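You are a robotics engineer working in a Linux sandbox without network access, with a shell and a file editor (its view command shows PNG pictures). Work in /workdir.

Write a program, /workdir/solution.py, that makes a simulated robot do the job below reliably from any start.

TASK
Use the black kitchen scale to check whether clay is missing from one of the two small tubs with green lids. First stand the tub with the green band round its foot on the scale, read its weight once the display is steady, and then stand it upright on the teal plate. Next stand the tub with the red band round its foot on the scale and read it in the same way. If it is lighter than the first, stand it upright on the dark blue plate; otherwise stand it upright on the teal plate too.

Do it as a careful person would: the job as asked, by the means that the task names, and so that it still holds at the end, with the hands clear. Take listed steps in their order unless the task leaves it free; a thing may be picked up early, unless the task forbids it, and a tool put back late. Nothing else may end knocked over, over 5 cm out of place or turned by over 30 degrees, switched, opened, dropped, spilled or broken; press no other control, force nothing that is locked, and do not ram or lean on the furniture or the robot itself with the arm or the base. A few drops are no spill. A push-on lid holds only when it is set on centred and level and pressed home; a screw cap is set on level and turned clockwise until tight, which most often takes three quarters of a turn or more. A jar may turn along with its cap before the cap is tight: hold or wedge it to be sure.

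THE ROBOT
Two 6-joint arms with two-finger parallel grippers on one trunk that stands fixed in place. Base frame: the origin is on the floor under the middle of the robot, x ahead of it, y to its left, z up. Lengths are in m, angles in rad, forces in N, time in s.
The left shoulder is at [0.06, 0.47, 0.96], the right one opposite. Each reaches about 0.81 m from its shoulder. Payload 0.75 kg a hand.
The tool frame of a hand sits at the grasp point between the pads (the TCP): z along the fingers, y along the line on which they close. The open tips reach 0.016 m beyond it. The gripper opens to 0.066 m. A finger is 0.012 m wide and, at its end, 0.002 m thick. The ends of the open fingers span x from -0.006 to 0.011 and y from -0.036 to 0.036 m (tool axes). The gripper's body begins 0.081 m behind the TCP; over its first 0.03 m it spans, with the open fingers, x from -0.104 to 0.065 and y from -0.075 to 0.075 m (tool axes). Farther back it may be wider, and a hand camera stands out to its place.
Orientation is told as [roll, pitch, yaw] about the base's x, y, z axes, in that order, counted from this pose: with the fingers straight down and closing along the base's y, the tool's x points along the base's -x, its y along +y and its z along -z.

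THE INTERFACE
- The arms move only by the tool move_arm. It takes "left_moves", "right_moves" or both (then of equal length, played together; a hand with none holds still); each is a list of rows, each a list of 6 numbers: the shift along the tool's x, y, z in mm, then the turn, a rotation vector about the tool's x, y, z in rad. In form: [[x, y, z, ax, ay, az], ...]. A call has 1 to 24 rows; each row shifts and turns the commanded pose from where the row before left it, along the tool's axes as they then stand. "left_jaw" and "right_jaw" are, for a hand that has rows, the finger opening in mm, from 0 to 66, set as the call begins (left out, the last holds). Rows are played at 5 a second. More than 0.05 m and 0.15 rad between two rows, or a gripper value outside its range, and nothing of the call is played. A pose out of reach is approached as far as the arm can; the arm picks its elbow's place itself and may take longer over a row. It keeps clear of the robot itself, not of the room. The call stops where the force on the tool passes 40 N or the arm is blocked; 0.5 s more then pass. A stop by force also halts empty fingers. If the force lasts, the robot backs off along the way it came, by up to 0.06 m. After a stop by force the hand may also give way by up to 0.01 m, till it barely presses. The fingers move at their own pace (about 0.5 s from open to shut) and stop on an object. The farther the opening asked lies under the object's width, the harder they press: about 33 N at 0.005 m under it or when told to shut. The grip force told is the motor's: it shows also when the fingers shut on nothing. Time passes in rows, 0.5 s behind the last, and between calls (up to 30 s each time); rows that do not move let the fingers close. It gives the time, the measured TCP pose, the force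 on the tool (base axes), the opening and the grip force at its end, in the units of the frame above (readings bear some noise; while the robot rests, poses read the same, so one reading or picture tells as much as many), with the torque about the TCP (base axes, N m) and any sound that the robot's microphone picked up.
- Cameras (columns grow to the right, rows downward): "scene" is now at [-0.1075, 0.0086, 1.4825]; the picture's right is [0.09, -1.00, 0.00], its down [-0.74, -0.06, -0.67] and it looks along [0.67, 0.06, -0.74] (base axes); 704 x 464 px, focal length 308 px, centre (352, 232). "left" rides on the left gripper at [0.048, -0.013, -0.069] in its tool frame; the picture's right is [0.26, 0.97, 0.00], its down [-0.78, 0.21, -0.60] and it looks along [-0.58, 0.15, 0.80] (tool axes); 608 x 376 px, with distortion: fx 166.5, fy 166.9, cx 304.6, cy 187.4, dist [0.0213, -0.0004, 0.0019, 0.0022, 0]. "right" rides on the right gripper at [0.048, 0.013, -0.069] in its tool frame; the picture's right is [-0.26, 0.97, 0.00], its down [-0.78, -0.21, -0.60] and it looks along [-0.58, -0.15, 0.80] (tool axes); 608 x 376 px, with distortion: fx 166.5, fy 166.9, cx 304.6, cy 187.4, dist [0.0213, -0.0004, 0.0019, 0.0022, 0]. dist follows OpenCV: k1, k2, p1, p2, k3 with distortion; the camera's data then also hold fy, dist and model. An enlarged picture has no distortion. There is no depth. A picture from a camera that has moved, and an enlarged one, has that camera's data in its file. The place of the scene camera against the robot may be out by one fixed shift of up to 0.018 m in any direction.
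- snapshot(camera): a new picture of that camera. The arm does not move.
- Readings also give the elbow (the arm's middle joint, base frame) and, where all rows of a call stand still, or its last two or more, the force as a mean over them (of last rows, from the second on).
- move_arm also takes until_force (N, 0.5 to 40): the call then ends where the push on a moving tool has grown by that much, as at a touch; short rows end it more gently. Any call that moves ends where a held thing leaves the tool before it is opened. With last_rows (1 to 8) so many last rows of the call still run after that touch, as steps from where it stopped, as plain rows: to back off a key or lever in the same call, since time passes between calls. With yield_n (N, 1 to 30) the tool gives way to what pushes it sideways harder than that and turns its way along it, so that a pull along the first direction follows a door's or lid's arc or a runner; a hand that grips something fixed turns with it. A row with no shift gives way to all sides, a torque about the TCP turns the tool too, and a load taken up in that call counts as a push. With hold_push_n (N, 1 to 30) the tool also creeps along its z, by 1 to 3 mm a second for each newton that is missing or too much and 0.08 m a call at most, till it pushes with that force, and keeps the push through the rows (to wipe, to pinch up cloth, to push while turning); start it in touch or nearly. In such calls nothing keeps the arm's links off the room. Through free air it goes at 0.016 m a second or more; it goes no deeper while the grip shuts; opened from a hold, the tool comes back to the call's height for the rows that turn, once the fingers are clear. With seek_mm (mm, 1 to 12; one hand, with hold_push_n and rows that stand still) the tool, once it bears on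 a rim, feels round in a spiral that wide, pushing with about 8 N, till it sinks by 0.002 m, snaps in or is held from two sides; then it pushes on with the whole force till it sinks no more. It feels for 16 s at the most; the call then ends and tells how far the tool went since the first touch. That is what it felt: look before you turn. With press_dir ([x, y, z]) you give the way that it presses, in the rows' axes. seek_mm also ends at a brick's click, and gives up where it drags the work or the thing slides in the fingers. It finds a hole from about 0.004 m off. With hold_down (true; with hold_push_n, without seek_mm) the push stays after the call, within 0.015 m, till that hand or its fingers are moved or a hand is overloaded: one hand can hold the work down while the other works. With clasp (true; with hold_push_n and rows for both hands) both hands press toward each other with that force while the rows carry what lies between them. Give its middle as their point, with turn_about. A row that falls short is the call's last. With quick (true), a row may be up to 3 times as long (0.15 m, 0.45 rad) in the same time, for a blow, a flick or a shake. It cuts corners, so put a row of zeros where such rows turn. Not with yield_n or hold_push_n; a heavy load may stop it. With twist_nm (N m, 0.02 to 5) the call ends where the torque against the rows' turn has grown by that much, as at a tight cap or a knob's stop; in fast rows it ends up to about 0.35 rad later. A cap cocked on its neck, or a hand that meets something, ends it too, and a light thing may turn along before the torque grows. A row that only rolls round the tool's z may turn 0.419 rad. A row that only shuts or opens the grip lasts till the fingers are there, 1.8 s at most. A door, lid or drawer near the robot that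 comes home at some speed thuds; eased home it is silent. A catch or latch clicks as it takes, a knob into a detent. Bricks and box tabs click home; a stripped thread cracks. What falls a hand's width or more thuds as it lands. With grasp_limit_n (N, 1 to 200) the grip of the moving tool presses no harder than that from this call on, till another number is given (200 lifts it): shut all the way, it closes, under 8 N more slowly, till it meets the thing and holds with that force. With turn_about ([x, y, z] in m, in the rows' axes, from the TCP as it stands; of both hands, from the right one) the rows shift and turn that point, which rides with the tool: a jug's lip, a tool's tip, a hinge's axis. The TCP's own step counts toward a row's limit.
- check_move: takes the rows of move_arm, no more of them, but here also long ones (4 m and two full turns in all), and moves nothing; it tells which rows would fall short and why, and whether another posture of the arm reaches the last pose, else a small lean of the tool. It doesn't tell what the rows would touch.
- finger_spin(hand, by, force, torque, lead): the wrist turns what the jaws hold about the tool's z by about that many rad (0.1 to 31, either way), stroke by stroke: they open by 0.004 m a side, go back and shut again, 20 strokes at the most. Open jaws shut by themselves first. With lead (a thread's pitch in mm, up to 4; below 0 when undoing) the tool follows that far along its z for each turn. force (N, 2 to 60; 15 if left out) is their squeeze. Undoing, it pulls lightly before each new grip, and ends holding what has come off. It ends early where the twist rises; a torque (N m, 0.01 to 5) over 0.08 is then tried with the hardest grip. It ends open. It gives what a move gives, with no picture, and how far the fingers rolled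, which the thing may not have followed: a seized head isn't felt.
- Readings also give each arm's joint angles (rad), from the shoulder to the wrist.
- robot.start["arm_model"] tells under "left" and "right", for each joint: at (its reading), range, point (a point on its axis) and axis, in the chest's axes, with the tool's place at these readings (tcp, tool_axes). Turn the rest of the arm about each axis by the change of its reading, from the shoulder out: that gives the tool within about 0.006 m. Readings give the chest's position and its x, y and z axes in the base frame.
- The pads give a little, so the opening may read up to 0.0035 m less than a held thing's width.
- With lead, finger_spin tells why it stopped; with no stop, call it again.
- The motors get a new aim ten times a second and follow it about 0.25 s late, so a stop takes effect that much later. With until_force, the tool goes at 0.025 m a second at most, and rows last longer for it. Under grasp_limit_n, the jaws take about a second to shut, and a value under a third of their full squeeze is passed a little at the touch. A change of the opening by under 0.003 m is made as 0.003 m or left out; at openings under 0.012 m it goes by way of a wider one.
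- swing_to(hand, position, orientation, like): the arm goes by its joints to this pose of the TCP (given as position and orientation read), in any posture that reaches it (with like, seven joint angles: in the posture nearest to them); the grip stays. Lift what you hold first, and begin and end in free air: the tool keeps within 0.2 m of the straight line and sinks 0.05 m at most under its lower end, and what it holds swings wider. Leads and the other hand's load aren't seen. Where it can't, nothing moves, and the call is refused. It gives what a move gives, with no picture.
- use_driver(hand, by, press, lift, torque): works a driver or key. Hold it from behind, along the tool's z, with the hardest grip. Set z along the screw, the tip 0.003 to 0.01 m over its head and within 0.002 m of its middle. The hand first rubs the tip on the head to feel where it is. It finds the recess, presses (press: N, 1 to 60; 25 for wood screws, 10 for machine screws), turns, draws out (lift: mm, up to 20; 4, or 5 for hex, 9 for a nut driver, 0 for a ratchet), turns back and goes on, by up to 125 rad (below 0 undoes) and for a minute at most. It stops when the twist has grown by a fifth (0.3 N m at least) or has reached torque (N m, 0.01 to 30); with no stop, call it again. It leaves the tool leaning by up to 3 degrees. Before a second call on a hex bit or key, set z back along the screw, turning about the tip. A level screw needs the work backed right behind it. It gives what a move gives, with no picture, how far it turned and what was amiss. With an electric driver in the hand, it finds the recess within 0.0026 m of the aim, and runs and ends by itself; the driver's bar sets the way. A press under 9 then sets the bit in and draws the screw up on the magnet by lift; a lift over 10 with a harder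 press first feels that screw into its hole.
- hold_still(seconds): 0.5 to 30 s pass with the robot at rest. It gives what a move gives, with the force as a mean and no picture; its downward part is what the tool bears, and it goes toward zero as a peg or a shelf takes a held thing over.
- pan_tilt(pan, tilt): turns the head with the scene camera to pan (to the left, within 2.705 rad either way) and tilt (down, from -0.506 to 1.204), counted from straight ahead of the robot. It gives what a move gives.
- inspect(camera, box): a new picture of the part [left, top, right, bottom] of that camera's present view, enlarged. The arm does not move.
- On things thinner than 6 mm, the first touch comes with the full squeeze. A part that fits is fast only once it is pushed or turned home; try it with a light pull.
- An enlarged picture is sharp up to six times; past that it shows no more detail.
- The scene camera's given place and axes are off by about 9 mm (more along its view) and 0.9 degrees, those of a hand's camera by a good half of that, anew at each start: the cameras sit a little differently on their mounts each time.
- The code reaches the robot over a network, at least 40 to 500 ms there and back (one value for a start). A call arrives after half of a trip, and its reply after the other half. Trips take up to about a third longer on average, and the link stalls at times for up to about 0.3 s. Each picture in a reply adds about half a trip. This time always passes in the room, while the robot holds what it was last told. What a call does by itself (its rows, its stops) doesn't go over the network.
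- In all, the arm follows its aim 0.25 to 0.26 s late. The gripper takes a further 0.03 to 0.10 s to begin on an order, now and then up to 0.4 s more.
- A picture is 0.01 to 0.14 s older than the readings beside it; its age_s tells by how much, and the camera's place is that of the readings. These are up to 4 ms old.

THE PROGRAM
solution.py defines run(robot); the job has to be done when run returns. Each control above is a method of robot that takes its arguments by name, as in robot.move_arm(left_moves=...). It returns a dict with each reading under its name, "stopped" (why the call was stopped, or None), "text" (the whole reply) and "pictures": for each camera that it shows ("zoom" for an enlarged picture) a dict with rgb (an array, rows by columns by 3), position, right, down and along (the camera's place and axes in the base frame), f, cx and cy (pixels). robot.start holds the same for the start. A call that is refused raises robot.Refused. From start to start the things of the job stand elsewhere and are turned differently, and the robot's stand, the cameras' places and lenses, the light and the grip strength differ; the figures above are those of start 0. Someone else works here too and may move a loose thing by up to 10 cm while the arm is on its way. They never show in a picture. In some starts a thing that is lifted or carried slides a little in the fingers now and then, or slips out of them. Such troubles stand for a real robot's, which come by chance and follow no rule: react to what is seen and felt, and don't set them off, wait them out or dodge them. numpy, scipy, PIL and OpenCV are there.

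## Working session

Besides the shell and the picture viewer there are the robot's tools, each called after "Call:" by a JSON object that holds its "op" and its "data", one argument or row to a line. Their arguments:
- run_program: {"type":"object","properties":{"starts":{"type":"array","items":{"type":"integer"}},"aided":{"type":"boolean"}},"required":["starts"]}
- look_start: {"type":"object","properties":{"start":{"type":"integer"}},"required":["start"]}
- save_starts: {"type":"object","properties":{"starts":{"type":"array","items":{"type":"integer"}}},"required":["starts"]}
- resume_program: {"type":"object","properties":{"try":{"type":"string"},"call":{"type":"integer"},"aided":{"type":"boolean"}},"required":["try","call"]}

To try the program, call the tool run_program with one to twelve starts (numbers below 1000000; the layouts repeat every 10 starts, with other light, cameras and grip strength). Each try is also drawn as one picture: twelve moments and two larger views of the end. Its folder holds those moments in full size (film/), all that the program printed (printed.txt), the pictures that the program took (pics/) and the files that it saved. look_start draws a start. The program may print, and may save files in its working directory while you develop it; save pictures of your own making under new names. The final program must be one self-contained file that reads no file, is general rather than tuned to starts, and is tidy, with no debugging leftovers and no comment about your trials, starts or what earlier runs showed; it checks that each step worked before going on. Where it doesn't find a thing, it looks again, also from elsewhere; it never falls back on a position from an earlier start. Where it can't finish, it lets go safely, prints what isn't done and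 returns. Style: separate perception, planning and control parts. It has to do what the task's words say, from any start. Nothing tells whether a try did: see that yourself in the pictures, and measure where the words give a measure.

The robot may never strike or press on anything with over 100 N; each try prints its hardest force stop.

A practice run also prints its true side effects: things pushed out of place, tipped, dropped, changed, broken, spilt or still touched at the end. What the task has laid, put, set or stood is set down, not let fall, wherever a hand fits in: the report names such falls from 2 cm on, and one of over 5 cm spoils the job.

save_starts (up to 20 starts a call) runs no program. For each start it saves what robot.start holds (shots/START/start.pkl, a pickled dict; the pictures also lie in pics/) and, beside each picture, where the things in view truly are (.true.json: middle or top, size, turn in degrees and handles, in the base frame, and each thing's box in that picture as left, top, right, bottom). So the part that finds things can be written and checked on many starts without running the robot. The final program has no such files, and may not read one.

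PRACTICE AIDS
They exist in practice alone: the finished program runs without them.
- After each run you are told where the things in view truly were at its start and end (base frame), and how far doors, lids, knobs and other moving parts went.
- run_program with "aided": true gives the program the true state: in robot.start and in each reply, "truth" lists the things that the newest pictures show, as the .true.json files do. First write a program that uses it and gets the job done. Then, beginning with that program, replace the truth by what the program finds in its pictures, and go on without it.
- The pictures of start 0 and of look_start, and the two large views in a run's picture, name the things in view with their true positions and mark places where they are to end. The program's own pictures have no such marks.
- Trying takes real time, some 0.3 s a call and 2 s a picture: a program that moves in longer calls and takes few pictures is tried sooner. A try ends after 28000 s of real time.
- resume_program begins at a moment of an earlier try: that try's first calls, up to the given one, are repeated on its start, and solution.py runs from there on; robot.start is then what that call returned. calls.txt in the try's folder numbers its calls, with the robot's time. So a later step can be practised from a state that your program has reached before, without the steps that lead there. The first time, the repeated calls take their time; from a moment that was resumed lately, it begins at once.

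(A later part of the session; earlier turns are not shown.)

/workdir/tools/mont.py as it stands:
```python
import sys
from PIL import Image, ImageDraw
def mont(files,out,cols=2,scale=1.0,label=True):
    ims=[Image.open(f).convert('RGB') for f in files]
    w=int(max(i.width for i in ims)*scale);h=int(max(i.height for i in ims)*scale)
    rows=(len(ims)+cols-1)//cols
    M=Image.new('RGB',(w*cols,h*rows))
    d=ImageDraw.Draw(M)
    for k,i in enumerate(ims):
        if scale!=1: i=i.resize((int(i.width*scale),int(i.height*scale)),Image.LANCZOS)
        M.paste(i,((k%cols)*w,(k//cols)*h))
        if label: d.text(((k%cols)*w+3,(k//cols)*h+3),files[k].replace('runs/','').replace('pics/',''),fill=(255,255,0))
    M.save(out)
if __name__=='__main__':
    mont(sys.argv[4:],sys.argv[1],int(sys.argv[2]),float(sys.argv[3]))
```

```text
start 9: the program ran to its end; ended at 22 s after 18 calls; force stops 0; side effects: none; picture: runs/006_start9/film.png
truly, at the start (base frame, m): modelling clay tub middle [0.38, 0.19, 0.929], turned 90.0 degrees; kitchen scale pan top [0.43, 0.012, 0.918], turned -180.0 degrees; side plate middle [0.386, 0.395, 0.911], turned -177.0 degrees; modelling clay tub middle [0.38, -0.12, 0.929], turned 90.0 degrees; side plate middle [0.43, -0.25, 0.911], turned 90.0 degrees; lid middle [0.38, 0.19, 0.956], turned 90.0 degrees; lid middle [0.38, -0.12, 0.956], turned 90.0 degrees; kitchen scale tare button middle [0.375, 0.116, 0.919], slid to -0.0 (shut 0.0, open 0.002); kitchen scale middle [0.43, 0.03, 0.909], turned -180.0 degrees; rice cooker heat dial middle [0.583, 0.11, 0.952], turned to 210.0 degrees (shut 210.0, open 0.0); rice cooker lid middle [0.713, 0.11, 1.115], turned -90.0 degrees; slow cooker heat dial middle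 [0.583, -0.32, 0.952], turned to 210.0 degrees (shut 210.0, open 0.0); rice cooker middle [0.713, 0.11, 0.995], turned -90.0 degrees; utensil drawer middle [0.531, -0.077, 0.745], slid to 0.0 (shut 0.0, open 0.39)
truly, at the end (base frame, m): modelling clay tub middle [0.38, 0.19, 0.929], turned 90.0 degrees; kitchen scale pan top [0.43, 0.012, 0.918], turned -180.0 degrees; side plate middle [0.386, 0.395, 0.911], turned -177.0 degrees; modelling clay tub middle [0.38, -0.12, 0.929], turned 90.0 degrees; side plate middle [0.43, -0.25, 0.911], turned 90.0 degrees; crust crumb middle [0.395, -0.58, 0.903], turned 165.0 degrees; crust crumb middle [0.41, -0.625, 0.903], turned 50.0 degrees; crust crumb middle [0.44, -0.6, 0.903], turned 100.0 degrees; side plate middle [0.435, -0.45, 0.911], turned 90.0 degrees; sponge middle [0.41, 0.67, 0.916]; crust crumb middle [0.455, -0.64, 0.903], turned -140.0 degrees; stirring stick middle [0.366, -0.75, 0.904], turned 90.0 degrees; stand mixer beater middle [0.6, 0.52, 1.031], turned to 0.0 degrees (shut 0.0, open 180.0); mixer bowl middle [0.6, 0.502, 1.016], turned -90.0 degrees; cereal bowl middle [0.45, -0.8, 0.929], turned 90.0 degrees; cereal bowl middle [0.41, 0.82, 0.929], turned 90.0 degrees
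truly, parts that move: kitchen scale tare button slides from 0 (shut) to 2 (open) mm: -0 at the start, -0 to -0 on the way, -0 at the end; rice cooker heat dial turns from 210 (shut) to 0 (open) degrees: 210 at the start, 210 to 210 on the way, 210 at the end; slow cooker heat dial turns from 210 (shut) to 0 (open) degrees: 210 at the start, 210 to 210 on the way, 210 at the end; utensil drawer slides from 0 (shut) to 390 (open) mm: 0 at the start, 0 to 0 on the way, 0 at the end; stand mixer beater turns from 0 (shut) to 180 (open) degrees: 0 at the start, 0 to 0 on the way, 0 at the end; stand mixer head turns from 0 (shut) to 50 (open) degrees: -0 at the start, -0 to -0 on the way, -0 at the end; sandwich press plate turns from 0 (shut) to 100 (open) degrees: -0 at the start, -0 to -0 on the way, -0 at the end; stand mixer speed dial turns from 0 (shut) to 120 (open) degrees: 0 at the start, 0 to 0 on the way, 0 at the end
J left t 3.4 at [0.2881 0.5416 1.1174] err [-1.2  0.7 -2.6] deg [-1.03  0.22 -0.28] F [-6.0, -3.3, -9.7] gap 0.0661 0.0 [-0.316, -0.374, 0.0, 1.756, 0.016, 1.768, -0.019]
J right t 3.4 at [ 0.284  -0.5403  1.113 ] err [-5.3  0.6 -7. ] deg [1.3  0.32 0.17] F [-9.4, 3.4, -9.2] gap 0.0661 0.0 [-0.321, -0.387, 0.0, 1.782, 0.019, 1.759, -0.021]
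J left t 6.8 at [0.2524 0.5303 1.1022] err [1.3 1.2 2.2] deg [-0.48 -1.3  -0.14] F [0.6, 0.7, 4.6] gap 0.0661 0.1 [-0.311, -0.25, 0.0, 1.756, 0.009, 2.054, -0.016]
J right t 6.8 at [ 0.2517 -0.5319  1.0989] err [ 0.6 -2.8 -1.1] deg [ 1.16 -0.85 -0.11] F [-0.8, 0.0, 4.3] gap 0.0661 0.1 [-0.323, -0.246, 0.0, 1.766, 0.014, 2.051, -0.023]
J left t 12.3 at [0.3186 0.5526 1.178 ] err [ 0.7  2.8 -2. ] deg [-1.08  0.47 -0.24] F [6.6, 4.8, 9.6] gap 0.0661 0.2 [-0.351, -0.944, 0.0, 2.297, 0.103, 0.585, -0.093]
J right t 12.3 at [ 0.3176 -0.554   1.1752] err [-0.3 -4.2 -4.8] deg [1.52 0.31 0.28] F [7.9, -1.2, 9.2] gap 0.0661 0.1 [-0.377, -0.948, 0.0, 2.307, 0.154, 0.579, -0.136]
J left t 16.1 at [0.2865 0.5411 1.0792] err [-2.8  0.2 -0.8] deg [-0.69 -0.77  0.17] F [-7.7, -3.4, -8.9] gap 0.0661 0.0 [-0.328, -0.812, 0.0, 2.276, 0.033, 1.059, -0.028]
J right t 16.1 at [ 0.2863 -0.5425  1.0762] err [-3.  -1.6 -3.8] deg [ 1.32 -0.19  0.  ] F [-5.1, 4.5, -9.1] gap 0.0661 0.0 [-0.353, -0.805, 0.0, 2.278, 0.058, 1.065, -0.059]

start 13: the program ran to its end; ended at 12 s after 18 calls; force stops 0; side effects: none; picture: runs/006_start13/film.png
truly, at the start (base frame, m): modelling clay tub middle [0.38, 0.24, 0.929], turned 90.0 degrees; kitchen scale pan top [0.43, 0.062, 0.918], turned 180.0 degrees; side plate middle [0.377, 0.446, 0.911], turned 3.0 degrees; modelling clay tub middle [0.38, -0.07, 0.929], turned 90.0 degrees; side plate middle [0.43, -0.2, 0.911], turned 90.0 degrees; lid middle [0.38, 0.24, 0.956], turned 90.0 degrees; lid middle [0.38, -0.07, 0.956], turned 90.0 degrees; kitchen scale tare button middle [0.375, 0.166, 0.919], slid to -0.0 (shut 0.0, open 0.002); kitchen scale middle [0.43, 0.08, 0.909], turned 180.0 degrees; rice cooker heat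 dial middle [0.583, 0.16, 0.952], turned to 210.0 degrees (shut 210.0, open 0.0); rice cooker lid middle [0.713, 0.16, 1.115], turned -90.0 degrees; slow cooker heat dial middle [0.583, -0.27, 0.952], turned to 210.0 degrees (shut 210.0, open 0.0); stand mixer beater middle [0.6, 0.57, 1.031], turned to 0.0 degrees (shut 0.0, open 180.0); mixer bowl middle [0.6, 0.552, 1.016], turned -90.0 degrees; rice cooker middle [0.713, 0.16, 0.995], turned -90.0 degrees; side plate middle [0.435, -0.4, 0.911], turned 90.0 degrees
truly, at the end (base frame, m): modelling clay tub middle [0.38, 0.24, 0.929], turned 90.0 degrees; kitchen scale pan top [0.43, 0.062, 0.918], turned 180.0 degrees; side plate middle [0.377, 0.446, 0.911], turned 3.0 degrees; modelling clay tub middle [0.38, -0.07, 0.929], turned 90.0 degrees; side plate middle [0.43, -0.2, 0.911], turned 90.0 degrees; crust crumb middle [0.395, -0.53, 0.903], turned 165.0 degrees; crust crumb middle [0.41, -0.575, 0.903], turned 50.0 degrees; crust crumb middle [0.44, -0.55, 0.903], turned 100.0 degrees; stirring stick middle [0.366, -0.7, 0.904], turned 90.0 degrees; crust crumb middle [0.455, -0.59, 0.903], turned -140.0 degrees; side plate middle [0.435, -0.4, 0.911], turned 90.0 degrees; sponge middle [0.41, 0.72, 0.916]; cereal bowl middle [0.45, -0.75, 0.929], turned 90.0 degrees; stand mixer beater middle [0.6, 0.57, 1.031], turned to 0.0 degrees (shut 0.0, open 180.0); mixer bowl middle [0.6, 0.552, 1.016], turned -90.0 degrees; lid middle [0.38, 0.24, 0.956], turned 90.0 degrees
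truly, parts that move: kitchen scale tare button slides from 0 (shut) to 2 (open) mm: -0 at the start, -0 to -0 on the way, -0 at the end; rice cooker heat dial turns from 210 (shut) to 0 (open) degrees: 210 at the start, 210 to 210 on the way, 210 at the end; slow cooker heat dial turns from 210 (shut) to 0 (open) degrees: 210 at the start, 210 to 210 on the way, 210 at the end; stand mixer beater turns from 0 (shut) to 180 (open) degrees: 0 at the start, 0 to 0 on the way, 0 at the end; stand mixer head turns from 0 (shut) to 50 (open) degrees: -0 at the start, -0 to -0 on the way, -0 at the end; sandwich press plate turns from 0 (shut) to 100 (open) degrees: -0 at the start, -0 to -0 on the way, -0 at the end; stand mixer speed dial turns from 0 (shut) to 120 (open) degrees: 0 at the start, 0 to 0 on the way, 0 at the end; gadget drawer slides from 0 (shut) to 390 (open) mm: 0 at the start, 0 to 0 on the way, 0 at the end
J left t 3.0 at [0.2894 0.5415 1.1147] err [ 0.1  0.6 -5.3] deg [-0.88  0.51 -0.22] F [2.1, -1.5, -4.1] gap 0.0659 0.1 [-0.312, -0.368, 0.0, 1.761, 0.012, 1.763, -0.014]
J right t 3.0 at [ 0.2869 -0.5391  1.1164] err [-2.4  1.8 -3.6] deg [ 1.09 -0.16  0.17] F [-8.6, 2.4, -9.9] gap 0.0659 0.0 [-0.312, -0.382, 0.0, 1.766, 0.019, 1.763, -0.012]
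J left t 4.7 at [0.2521 0.5301 1.1016] err [1.  1.  1.6] deg [-0.61 -1.76  0.09] F [0.1, 1.1, 3.6] gap 0.0659 0.1 [-0.314, -0.257, 0.0, 1.763, 0.014, 2.047, -0.014]
J right t 4.7 at [ 0.2513 -0.5299  1.1004] err [ 0.2 -0.8  0.4] deg [ 0.93 -1.62 -0.04] F [0.9, -1.0, 3.9] gap 0.0659 0.1 [-0.318, -0.257, 0.0, 1.768, 0.017, 2.046, -0.019]
J left t 8.4 at [0.318  0.5526 1.1769] err [ 0.1  2.8 -3.1] deg [-1.12  0.7   0.1 ] F [5.7, 3.5, 8.1] gap 0.0659 0.1 [-0.34, -0.946, 0.0, 2.299, 0.075, 0.586, -0.063]
J right t 8.4 at [ 0.3176 -0.553   1.1751] err [-0.3 -3.2 -4.9] deg [1.49 0.87 0.2 ] F [7.7, -0.4, 9.1] gap 0.0659 0.2 [-0.363, -0.946, 0.0, 2.302, 0.124, 0.59, -0.11]
J left t 10.6 at [0.2871 0.5404 1.0785] err [-2.2 -0.5 -1.5] deg [-0.58 -0.79  0.12] F [-7.4, 0.7, -9.7] gap 0.0659 0.1 [-0.321, -0.812, 0.0, 2.278, 0.026, 1.056, -0.021]
J right t 10.6 at [ 0.2868 -0.5412  1.078 ] err [-2.5 -0.3 -2. ] deg [ 1.25 -0.71 -0.04] F [-5.7, 3.4, -8.3] gap 0.0659 0.1 [-0.34, -0.808, 0.0, 2.276, 0.047, 1.059, -0.042]

start 16: the program ran to its end; ended at 17 s after 18 calls; force stops 0; side effects: none; picture: runs/006_start16/film.png
truly, at the start (base frame, m): modelling clay tub middle [0.43, 0.24, 0.929], turned 90.0 degrees; kitchen scale pan top [0.48, 0.062, 0.918], turned 180.0 degrees; side plate middle [0.43, 0.434, 0.911], turned -176.0 degrees; modelling clay tub middle [0.43, -0.07, 0.929], turned 90.0 degrees; side plate middle [0.48, -0.2, 0.911], turned 90.0 degrees; lid middle [0.43, 0.24, 0.956], turned 90.0 degrees; kitchen scale tare button middle [0.425, 0.166, 0.919], slid to -0.0 (shut 0.0, open 0.002); crust crumb middle [0.445, -0.53, 0.903], turned 165.0 degrees; side plate middle [0.485, -0.4, 0.911], turned 90.0 degrees; kitchen scale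 middle [0.48, 0.08, 0.909], turned 180.0 degrees; crust crumb middle [0.46, -0.575, 0.903], turned 50.0 degrees; crust crumb middle [0.49, -0.55, 0.903], turned 100.0 degrees; crust crumb middle [0.505, -0.59, 0.903], turned -140.0 degrees; rice cooker heat dial middle [0.633, 0.16, 0.952], turned to 210.0 degrees (shut 210.0, open 0.0); stirring stick middle [0.416, -0.7, 0.904], turned 90.0 degrees; lid middle [0.43, -0.07, 0.956], turned 90.0 degrees
truly, at the end (base frame, m): modelling clay tub middle [0.43, 0.24, 0.929], turned 90.0 degrees; kitchen scale pan top [0.48, 0.062, 0.918], turned 180.0 degrees; side plate middle [0.43, 0.434, 0.911], turned -176.0 degrees; modelling clay tub middle [0.43, -0.07, 0.929], turned 90.0 degrees; side plate middle [0.48, -0.2, 0.911], turned 90.0 degrees; crust crumb middle [0.445, -0.53, 0.903], turned 165.0 degrees; crust crumb middle [0.46, -0.575, 0.903], turned 50.0 degrees; crust crumb middle [0.49, -0.55, 0.903], turned 100.0 degrees; stirring stick middle [0.416, -0.7, 0.904], turned 90.0 degrees; crust crumb middle [0.505, -0.59, 0.903], turned -140.0 degrees; side plate middle [0.485, -0.4, 0.911], turned 90.0 degrees; sponge middle [0.46, 0.72, 0.916]; cereal bowl middle [0.5, -0.75, 0.929], turned 90.0 degrees; lid middle [0.43, 0.24, 0.956], turned 90.0 degrees; stand mixer beater middle [0.65, 0.57, 1.031], turned to 0.0 degrees (shut 0.0, open 180.0); mixer bowl middle [0.65, 0.552, 1.016], turned -90.0 degrees
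truly, parts that move: kitchen scale tare button slides from 0 (shut) to 2 (open) mm: -0 at the start, -0 to -0 on the way, -0 at the end; rice cooker heat dial turns from 210 (shut) to 0 (open) degrees: 210 at the start, 210 to 210 on the way, 210 at the end; stand mixer beater turns from 0 (shut) to 180 (open) degrees: 0 at the start, 0 to 0 on the way, 0 at the end; stand mixer head turns from 0 (shut) to 50 (open) degrees: -0 at the start, -0 to -0 on the way, -0 at the end
J left t 2.1 at [0.2909 0.5445 1.1176] err [ 1.6  3.6 -2.4] deg [-0.74  0.25 -0.28] F [6.1, 1.8, 0.3] gap 0.066 0.1 [-0.321, -0.361, 0.0, 1.745, 0.01, 1.766, -0.026]
J right t 2.1 at [ 0.2917 -0.5403  1.1186] err [ 2.4  0.6 -1.4] deg [0.3  0.39 0.17] F [10.8, -1.9, 9.7] gap 0.066 0.0 [-0.298, -0.363, 0.0, 1.742, 0.003, 1.772, 0.0]
J left t 4.8 at [0.2512 0.5313 1.1023] err [0.1 2.2 2.3] deg [-0.21 -1.82  0.16] F [1.5, 0.8, 4.2] gap 0.066 0.1 [-0.318, -0.26, 0.0, 1.761, 0.007, 2.047, -0.016]
J right t 4.8 at [ 0.2532 -0.5291  1.1028] err [2.1 0.  2.8] deg [-0.01 -1.28 -0.11] F [1.8, 0.1, 5.2] gap 0.066 0.1 [-0.302, -0.25, 0.0, 1.754, 0.007, 2.054, -0.002]
J left t 9.5 at [0.318  0.5517 1.178 ] err [ 0.1  1.9 -2. ] deg [-0.77  0.46 -0.29] F [6.6, 0.8, 8.3] gap 0.066 0.1 [-0.339, -0.949, 0.0, 2.3, 0.08, 0.583, -0.073]
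J right t 9.5 at [ 0.3186 -0.5502  1.1792] err [ 0.7 -0.4 -0.8] deg [ 0.45  0.5  -0.05] F [6.3, 0.5, 9.7] gap 0.066 0.0 [-0.309, -0.948, 0.0, 2.295, 0.019, 0.583, -0.016]
J left t 12.8 at [0.2873 0.5426 1.0798] err [-2.   1.7 -0.2] deg [-0.36 -0.72 -0.28] F [-5.3, -3.1, -9.4] gap 0.066 0.1 [-0.335, -0.81, 0.0, 2.274, 0.035, 1.056, -0.045]
J right t 12.8 at [ 0.2885 -0.5402  1.078 ] err [-0.8  0.7 -2. ] deg [-0.07 -0.53 -0.16] F [-5.8, -0.4, -8.3] gap 0.066 0.0 [-0.295, -0.806, 0.0, 2.278, -0.003, 1.052, 0.009]

start 18: the program ran to its end; ended at 13 s after 18 calls; force stops 0; side effects: none; picture: runs/006_start18/film.png
truly, at the start (base frame, m): modelling clay tub middle [0.43, 0.19, 0.929], turned 90.0 degrees; kitchen scale pan top [0.48, 0.012, 0.918], turned -180.0 degrees; side plate middle [0.48, 0.33, 0.911], turned 90.0 degrees; modelling clay tub middle [0.43, -0.12, 0.929], turned 90.0 degrees; side plate middle [0.48, -0.25, 0.911], turned 90.0 degrees; lid middle [0.43, 0.19, 0.956], turned 90.0 degrees; lid middle [0.43, -0.12, 0.956], turned 90.0 degrees; kitchen scale tare button middle [0.425, 0.116, 0.919], slid to -0.0 (shut 0.0, open 0.002); kitchen scale middle [0.48, 0.03, 0.909], turned -180.0 degrees; rice cooker heat dial middle [0.633, 0.11, 0.952], turned to 210.0 degrees (shut 210.0, open 0.0); slow cooker heat dial middle [0.633, -0.32, 0.952], turned to 210.0 degrees (shut 210.0, open 0.0)
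truly, at the end (base frame, m): modelling clay tub middle [0.43, 0.19, 0.929], turned 90.0 degrees; kitchen scale pan top [0.48, 0.012, 0.918], turned -180.0 degrees; side plate middle [0.48, 0.33, 0.911], turned 90.0 degrees; modelling clay tub middle [0.43, -0.12, 0.929], turned 90.0 degrees; side plate middle [0.48, -0.25, 0.911], turned 90.0 degrees; crust crumb middle [0.445, -0.58, 0.903], turned 165.0 degrees; crust crumb middle [0.46, -0.625, 0.903], turned 50.0 degrees; sponge middle [0.46, 0.67, 0.916]; crust crumb middle [0.49, -0.6, 0.903], turned 100.0 degrees; side plate middle [0.485, -0.45, 0.911], turned 90.0 degrees; crust crumb middle [0.505, -0.64, 0.903], turned -140.0 degrees; stirring stick middle [0.416, -0.75, 0.904], turned 90.0 degrees; cereal bowl middle [0.46, 0.82, 0.929], turned 90.0 degrees; stand mixer beater middle [0.65, 0.52, 1.031], turned to 0.0 degrees (shut 0.0, open 180.0); mixer bowl middle [0.65, 0.502, 1.016], turned -90.0 degrees; cereal bowl middle [0.5, -0.8, 0.929], turned 90.0 degrees
truly, parts that move: kitchen scale tare button slides from 0 (shut) to 2 (open) mm: -0 at the start, -0 to -0 on the way, -0 at the end; rice cooker heat dial turns from 210 (shut) to 0 (open) degrees: 210 at the start, 210 to 210 on the way, 210 at the end; slow cooker heat dial turns from 210 (shut) to 0 (open) degrees: 210 at the start, 210 to 210 on the way, 210 at the end; stand mixer beater turns from 0 (shut) to 180 (open) degrees: 0 at the start, 0 to 0 on the way, 0 at the end; stand mixer head turns from 0 (shut) to 50 (open) degrees: -0 at the start, -0 to -0 on the way, -0 at the end; gadget drawer slides from 0 (shut) to 390 (open) mm: 0 at the start, 0 to 0 on the way, 0 at the end; dishwasher start button slides from 0 (shut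) to 2 (open) mm: -0 at the start, -0 to -0 on the way, -0 at the end
J left t 3.0 at [0.2863 0.5412 1.1161] err [-3.   0.3 -3.9] deg [-0.85  0.04 -0.28] F [-9.0, -5.2, -9.6] gap 0.066 0.1 [-0.318, -0.382, 0.0, 1.768, 0.016, 1.763, -0.019]
J right t 3.0 at [ 0.2864 -0.5422  1.1165] err [-2.9 -1.3 -3.5] deg [1.19 0.17 0.17] F [-7.8, 3.8, -9.1] gap 0.066 0.0 [-0.325, -0.377, 0.0, 1.763, 0.019, 1.766, -0.026]
J left t 5.0 at [0.2528 0.5304 1.1012] err [1.7 1.3 1.2] deg [-0.68 -1.54  0.04] F [1.9, 1.6, 4.9] gap 0.066 0.0 [-0.316, -0.251, 0.0, 1.759, 0.014, 2.049, -0.016]
J right t 5.0 at [ 0.2513 -0.5309  1.1007] err [ 0.2 -1.8  0.7] deg [ 1.02 -1.29 -0.16] F [0.3, -1.0, 4.7] gap 0.066 0.0 [-0.321, -0.251, 0.0, 1.763, 0.016, 2.053, -0.021]
J left t 8.9 at [0.3179 0.5522 1.1772] err [-0.   2.4 -2.8] deg [-1.18  0.43  0.18] F [6.7, 2.5, 9.4] gap 0.066 0.1 [-0.335, -0.948, 0.0, 2.3, 0.066, 0.583, -0.051]
J right t 8.9 at [ 0.3172 -0.5524  1.177 ] err [-0.7 -2.6 -3. ] deg [1.6  0.71 0.11] F [7.2, -0.9, 7.8] gap 0.066 0.1 [-0.363, -0.948, 0.0, 2.299, 0.126, 0.593, -0.106]
J left t 11.2 at [0.2868 0.5405 1.077 ] err [-2.5 -0.4 -3. ] deg [-1.09 -0.29  0.13] F [-7.0, -0.3, -10.2] gap 0.066 0.1 [-0.326, -0.806, 0.0, 2.278, 0.035, 1.059, -0.028]
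J right t 11.2 at [ 0.286  -0.542   1.0773] err [-3.3 -1.1 -2.7] deg [ 1.13 -0.49  0.05] F [-6.5, 0.5, -8.7] gap 0.066 0.0 [-0.344, -0.808, 0.0, 2.278, 0.049, 1.063, -0.049]
```

```bash
cd /workdir; ls runs/006_start1/pics/*.png | xargs -n1 basename | tr '\n' ' '; python3 tools/mont.py /tmp/a.png 4 0.6 $(for s in 1 8; do for c in left right; do ls runs/006_start$s/pics/*_$c.png | grep -v /000_; done; done) runs/006_start{1,8,5,16}/pics/0[1-9]*_scene.png
```

```text
000_left.png 000_right.png 000_scene.png 002_left.png 003_right.png 005_left.png 006_right.png 009_left.png 010_right.png 013_left.png 014_right.png 015_scene.png 016_zoom.png 017_zoom.png 018_zoom.png 019_zoom.png 020_zoom.png 
```

View /tmp/a.png

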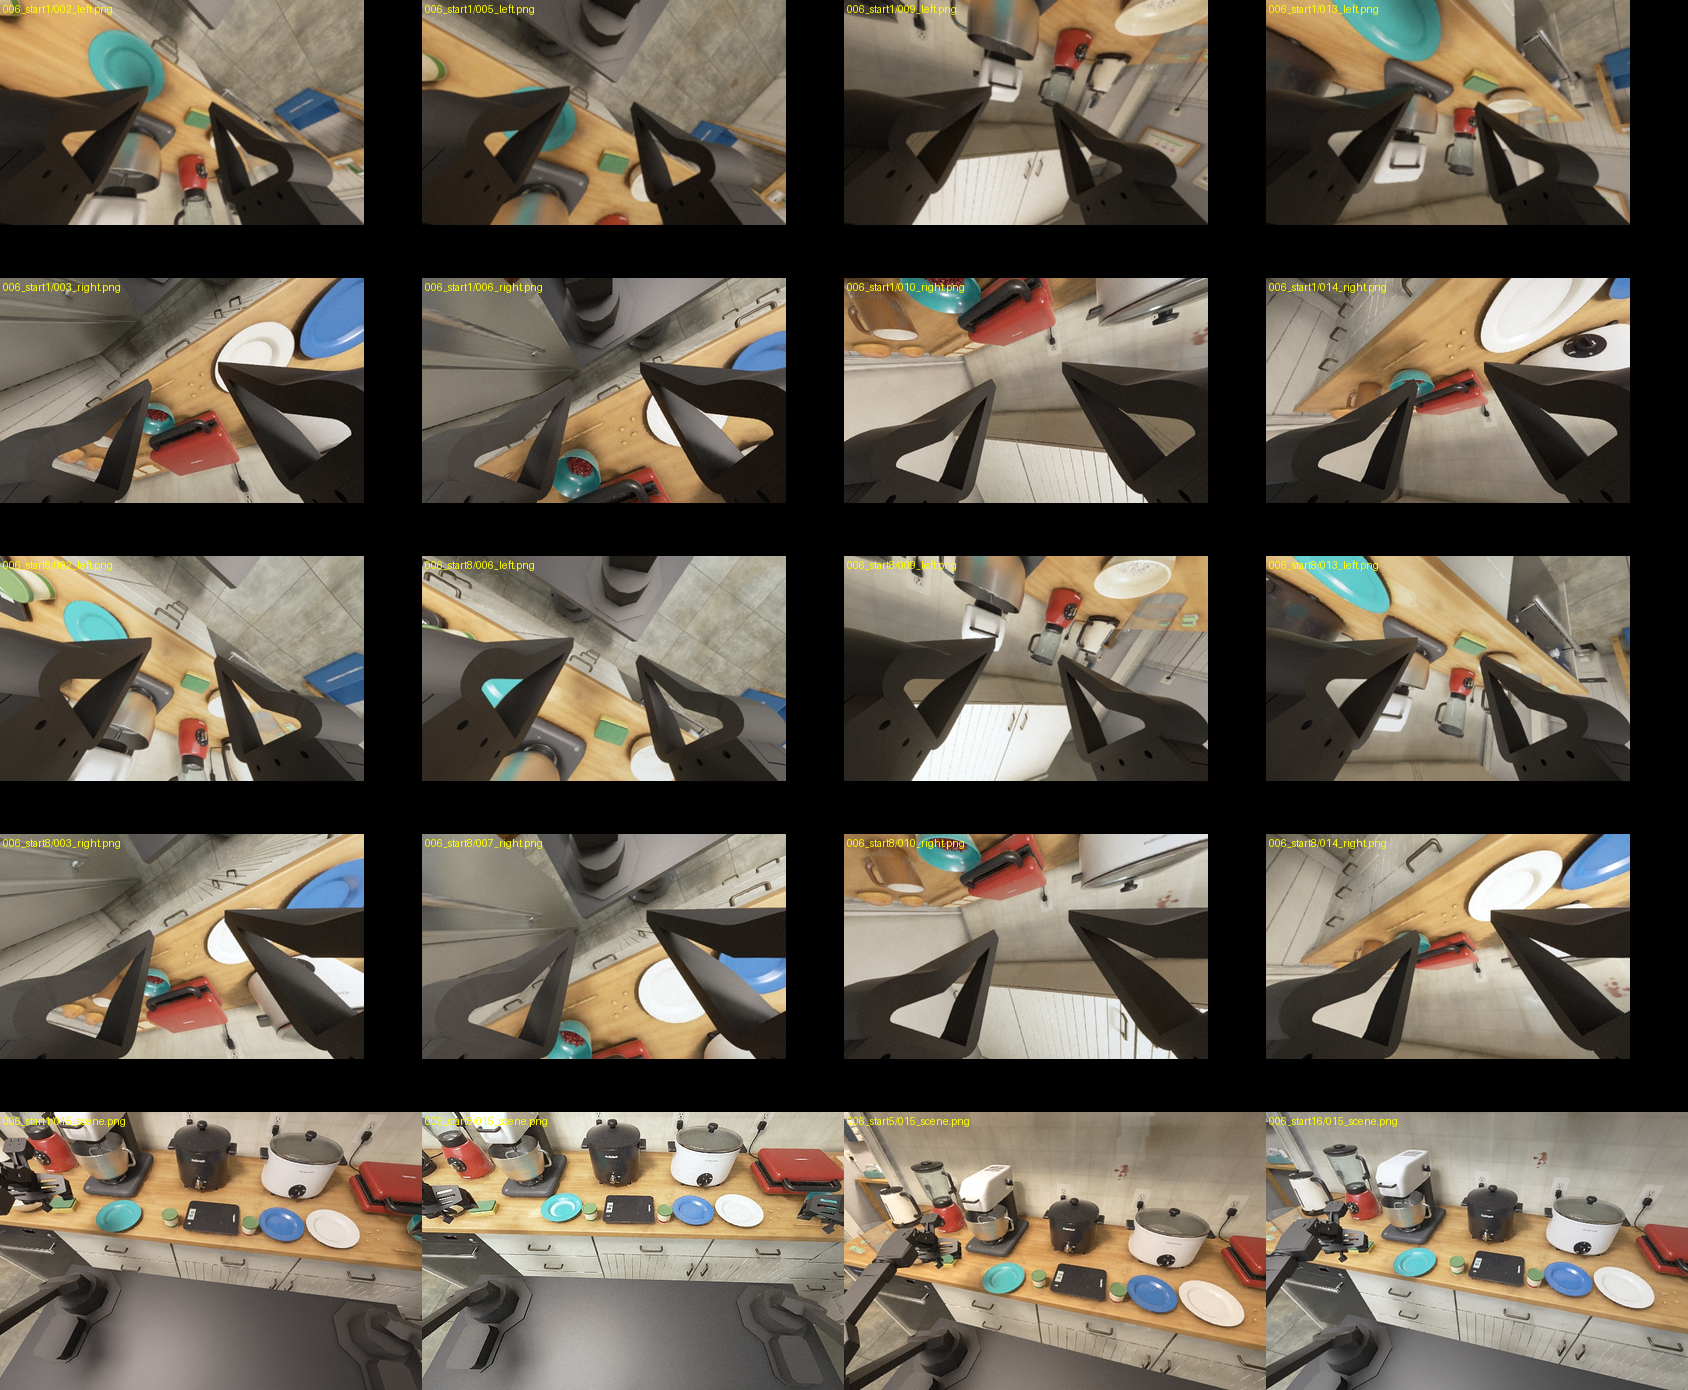

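```bash
cd /workdir; ls; ls runs; cat tools/devlib.py; cat tools/pic.py; cat tools/mont.py; cat /tmp/ff.py
```

```text
pics
runs
shots
solution.py
start0
tools
002_start0
003_start0
004_start0
005_start1
006_start1
006_start13
006_start16
006_start18
006_start2
006_start3
006_start4
006_start5
006_start6
006_start7
006_start8
006_start9
import numpy as np, pickle
from scipy.spatial.transform import Rotation as Rot
np.set_printoptions(precision=4,suppress=True,linewidth=160)
R0=np.diag([-1.,1,-1])
def proj(p,X):
    d=np.array(X)-p['position']
    return p['cx']+p['f']*d@p['right']/(d@p['along']), p['cy']+p['f']*d@p['down']/(d@p['along'])
def ori(yaw,tilt):
    return Rot.from_euler('ZY',[yaw,-tilt]).as_matrix()@R0
class Dev:
    def __init__(s,robot):
        s.r=robot; s.last=robot.start; s.scene=robot.start['pictures'].get('scene')
    def pose(s,h):
        return np.array(s.last[h+'_position']), Rot.from_euler('xyz',s.last[h+'_orientation']).as_matrix()@R0
    def rows(s,p0,A,p1,B,step=0.03,ang=0.1):
        rv=Rot.from_matrix(A.T@B).as_rotvec()
        n=int(max(1,np.ceil(np.linalg.norm(p1-p0)/step),np.ceil(np.linalg.norm(rv)/ang)))
        out=[]
        for i in range(n):
            Ri=A@Rot.from_rotvec(rv*i/n).as_matrix()
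            out.append([*map(float,Ri.T@(p1-p0)/n*1000),*map(float,rv/n)])
        return out
    def go(s,h,p,R=None,jaw=None,step=0.03,ang=0.1,verbose=True,**kw):
        p0,A=s.pose(h); p=np.array(p,float)
        if R is None:R=A
        rows=s.rows(p0,A,p,R,step,ang)
        for i in range(0,len(rows),24):
            a={h+'_moves':rows[i:i+24]}
            if jaw is not None:a[h+'_jaw']=jaw
            s.last=s.r.move_arm(**a,**kw)
            if s.last['stopped']: print('STOP',s.last['stopped']);break
        q,B=s.pose(h)
        if verbose: print(h,'t',s.last['t'],'at',q,'err mm',(q-p)*1000,'deg',np.degrees(Rot.from_matrix(B@R.T).as_rotvec()).round(2),'F',s.last[h+'_ft_force'],'gap',s.last[h+'_finger_gap'],s.last[h+'_grasp_force'])
    def zoom(s,X,h):
        u,v=proj(s.scene,X)
        w=h*704/464
        return s.r.inspect(camera='scene',box=[int(u-w),int(v-h),int(u+w),int(v+h)])
SH={'left':np.array([0.06,0.47]),'right':np.array([0.06,-0.47])}
def radial(h,p): 
    d=np.array(p[:2])-SH[h]; return np.arctan2(d[1],d[0])
class Dev2(Dev):
    def __init__(s,robot):
        Dev.__init__(s,robot); s.cmd={h:s.pose(h) for h in SH}
    def rep(s,h,tag=''):
        q,B=s.pose(h);p,R=s.cmd[h]
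        print(tag,h,'t',s.last['t'],'at',q,'err',((q-p)*1000).round(1),'deg',np.degrees(Rot.from_matrix(B@R.T).as_rotvec()).round(2),'F',s.last[h+'_ft_force'],'gap',s.last[h+'_finger_gap'],s.last[h+'_grasp_force'],s.last[h+'_joint angles'] if tag=='J' else '')
    def mv(s,h,p,R=None,jaw=None,step=0.03,ang=0.1,tag='',**kw):
        p0,A=s.cmd[h]; p=np.array(p,float)
        if R is None:R=A
        rows=s.rows(p0,A,p,R,step,ang)
        for i in range(0,len(rows),24):
            a={h+'_moves':rows[i:i+24]}
            if jaw is not None:a[h+'_jaw']=jaw
            s.last=s.r.move_arm(**a,**kw)
            if s.last['stopped']: print('STOP',s.last['stopped']);break
        s.cmd[h]=(p,R); s.rep(h,tag)
    def rel(s,h,d,**kw): s.mv(h,s.cmd[h][0]+np.array(d),**kw)
    def hold(s,h,t=0.5,n=1):
        for i in range(n):
            s.last=s.r.hold_still(seconds=t); s.rep(h,'  hold')
    def snap(s,c):
        r=s.r.snapshot(camera=c); return r
import json,numpy as np,cv2
def load(path):
    p=json.load(open(path.replace('.png','.json')))
    for k in ('position','right','down','along','dist'):
        if k in p:p[k]=np.array(p[k],float)
    p['rgb']=cv2.imread(path)[:,:,::-1].copy()
    return p
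def project(p,X):
    d=np.atleast_2d(X)-p['position']
    z=d@p['along'];x=d@p['right']/z;y=d@p['down']/z
    if 'dist' in p:
        k1,k2,p1,p2,k3=p['dist'];r=x*x+y*y;g=1+k1*r+k2*r*r
        x,y=x*g+2*p1*x*y+p2*(r+2*x*x),y*g+p1*(r+2*y*y)+2*p2*x*y
    return np.stack([p['cx']+p['f']*x,p['cy']+p.get('fy',p['f'])*y],1)
def onplane(p,uv,z):
    uv=np.atleast_2d(uv).astype(float)
    d=p['along']+np.outer((uv[:,0]-p['cx'])/p['f'],p['right'])+np.outer((uv[:,1]-p['cy'])/p['f'],p['down'])
    return p['position']+d*((z-p['position'][2])/d[:,2])[:,None]
def rectify(p,x0,x1,y0,y1,z,res):
    xs=np.arange(x1,x0,-res);ys=np.arange(y1,y0,-res)
    X,Y=np.meshgrid(xs,ys,indexing='ij')
    uv=project(p,np.stack([X.ravel(),Y.ravel(),np.full(X.size,z)],1)).astype(np.float32)
    return cv2.remap(p['rgb'],uv[:,0].reshape(X.shape),uv[:,1].reshape(X.shape),cv2.INTER_CUBIC)
import sys
from PIL import Image, ImageDraw
def mont(files,out,cols=2,scale=1.0,label=True):
    ims=[Image.open(f).convert('RGB') for f in files]
    w=int(max(i.width for i in ims)*scale);h=int(max(i.height for i in ims)*scale)
    rows=(len(ims)+cols-1)//cols
    M=Image.new('RGB',(w*cols,h*rows))
    d=ImageDraw.Draw(M)
    for k,i in enumerate(ims):
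        if scale!=1: i=i.resize((int(i.width*scale),int(i.height*scale)),Image.LANCZOS)
        M.paste(i,((k%cols)*w,(k//cols)*h))
        if label: d.text(((k%cols)*w+3,(k//cols)*h+3),files[k].replace('runs/','').replace('pics/',''),fill=(255,255,0))
    M.save(out)
if __name__=='__main__':
    mont(sys.argv[4:],sys.argv[1],int(sys.argv[2]),float(sys.argv[3]))
import sys;sys.path.insert(0,'tools')
from pic import *
from scipy.spatial.transform import Rotation as Rot
from scipy.optimize import least_squares
from scipy.ndimage import map_coordinates
import pickle
np.set_printoptions(precision=2,suppress=True,linewidth=200)
R0=np.diag([-1.,1,-1])
data=[]
for cam in ['left','right']:
    for s in range(20):
        p=load(f'shots/{s}/pics/000_{cam}.png');d=pickle.load(open(f'shots/{s}/start.pkl','rb'))
        R=Rot.from_euler('xyz',d[cam+'_orientation']).as_matrix()@R0;t=np.array(d[cam+'_position'])
        data.append(dict(cam=cam,s=s,rgb=p['rgb'],o=R.T@(p['position']-t),A=np.array([p['right'],p['down'],p['along']])@R,p=p,gap=d[cam+'_finger_gap']))
for cam in ['left','right']:
    o=np.mean([d['o'] for d in data if d['cam']==cam],0);A=np.mean([d['A'] for d in data if d['cam']==cam],0)
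    print(cam,o*1000,np.std([d['o'] for d in data if d['cam']==cam],0)*1000,A.round(4).tolist())
    for d in data:
        if d['cam']==cam:d['o0']=o;d['A0']=Rot.from_matrix(A).as_matrix()
def pj(d,q,X):
    c=(X-d['o0']-q[:3]/1000)@Rot.from_rotvec(np.radians(q[3:])).as_matrix()@d['A0'].T
    x,y=c[:,0]/c[:,2],c[:,1]/c[:,2];k1,k2,p1,p2,k3=d['p']['dist'];r=x*x+y*y;g=1+k1*r+k2*r*r
    return np.stack([304.1+166.5*(x*g+2*p1*x*y+p2*(r+2*x*x)),186.9+166.9*(y*g+p1*(r+2*y*y)+2*p2*x*y)],1)
# model (mm): outer back, outer tip, inner tip +x, inner tip -x, inner back
m0=np.array([14.,46.5,-14, 8.5,35.3,16, 8.5,33.5,16, -1.5,33.5,16, -14,36.8,-18])
def model(m):
    V=m.reshape(5,3)/1000;P=[];T=[]
    for sg in (1,-1):
        W=V*[1,sg,1];mid=W.mean(0)
        for a,b,n in ((0,1,24),(2,3,8),(3,4,24)):
            t=np.linspace(0.12,0.88,n) if n==8 else np.linspace(0.04,0.96,n)
            P.append(W[a]+np.outer(t,W[b]-W[a]));T.append(np.tile((W[b]-W[a])*sg,(n,1)))
    return np.vstack(P),np.vstack(T)
def normals(d,q,P,T):
    u=pj(d,q,P);t=pj(d,q,P+T*0.01)-u;t/=np.linalg.norm(t,axis=1)[:,None]
    return u,np.stack([-t[:,1],t[:,0]],1)
def edges(sc,u,n,reach):
    st=np.arange(-reach-2,reach+2.01,0.5);g=u[:,None]+st[None,:,None]*n[:,None]
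    pr=map_coordinates(sc,[g[...,1],g[...,0]],order=1,mode='nearest')
    dr=pr[:,:-4]-pr[:,4:];k=1+np.argmax(dr[:,1:-1],1);i=np.arange(len(u))
    a,b,c=dr[i,k-1],dr[i,k],dr[i,k+1]
    off=st[k+2]+0.5*np.clip(0.5*(a-c)/np.minimum(a-2*b+c,-1e-6),-1,1)
    return u+n*off[:,None],b
P,T=model(m0)
for d in data:
    d['sc']=-cv2.GaussianBlur(d['rgb'].astype(np.float32),(0,0),0.8).max(2)
    u,n=normals(d,np.zeros(6),P,T)
    if d['s']==0: print(u[[0,23,28,55,56,79,84,111]],n[[0,23,28,55,56,79,84,111]])
    best=None
    G=np.stack(np.meshgrid(*[np.arange(-10,10.1,1.25)]*3),-1).reshape(-1,3)
    U=np.array([pj(d,np.r_[g,0,0,0],P) for g in G])
    f=lambda w:map_coordinates(d['sc'],[w[...,1],w[...,0]],order=1,mode='nearest')
    S=np.clip(f(U-2.5*n)-f(U+2.5*n),-30,50).mean(1)
    d['q']=np.r_[G[np.argmax(S)],0,0,0];d['S']=S.max()
m=m0.copy()
free=[0,1,3,4,6,7,9,10,12,13,8,11]
for it in range(5):
    P,T=model(m)
    for d in data:
        u,n=normals(d,d['q'],P,T);e,b=edges(d['sc'],u,n,[4,3,2,2,2][it]);d['e'],d['n'],d['w']=e,n,np.clip((b-8)/25,0,1)
    def unpack(x):
        mm=m0.copy();mm[free]=x[:len(free)];return mm,x[len(free):].reshape(-1,6)
    def res(x):
        mm,Q=unpack(x);P,_=model(mm);r=[]
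        for d,q in zip(data,Q):
            r.append(d['w']*((pj(d,q,P)-d['e'])*d['n']).sum(1)/0.3);r.append(q/[3,3,3,.35,.35,.35])
        r.append((mm-m0)/3);r.append([(mm[7]-33.5)/0.02,(mm[10]-33.5)/0.02,(mm[8]+mm[11]-32)/0.02])
        return np.concatenate(r)
    r=least_squares(res,np.r_[m[free],np.concatenate([d['q'] for d in data])],loss='soft_l1',max_nfev=12)
    m,Q=unpack(r.x)
    for d,q in zip(data,Q):d['q']=q
    print(m.reshape(5,3).round(2).tolist(),r.cost)
P,T=model(m)
for d in data:
    rr=((pj(d,d['q'],P)-d['e'])*d['n']).sum(1)[d['w']>0.5]
    print(d['cam'],d['s'],d['q'],round(d['S'],1),len(rr),np.median(np.abs(rr)).round(2))
for cam in ('left','right'):print(np.mean([d['q'] for d in data if d['cam']==cam],0),np.std([d['q'] for d in data if d['cam']==cam],0))
ims=[]
for d in data[::4][:9]:
    S=3;im=cv2.resize(d['rgb'],None,fx=S,fy=S,interpolation=cv2.INTER_CUBIC);im=(255*(im/255.)**0.6).astype(np.uint8)
    for u in pj(d,d['q'],P):cv2.circle(im,tuple(np.round((u+0.5)*S).astype(int).tolist()),1,(255,0,255),-1)
    ims.append(im[110*S:280*S,150*S:460*S])
cv2.imwrite('/tmp/a.png',np.vstack([np.hstack(ims[i:i+2]) for i in (0,2,6)])[:,:,::-1])
```

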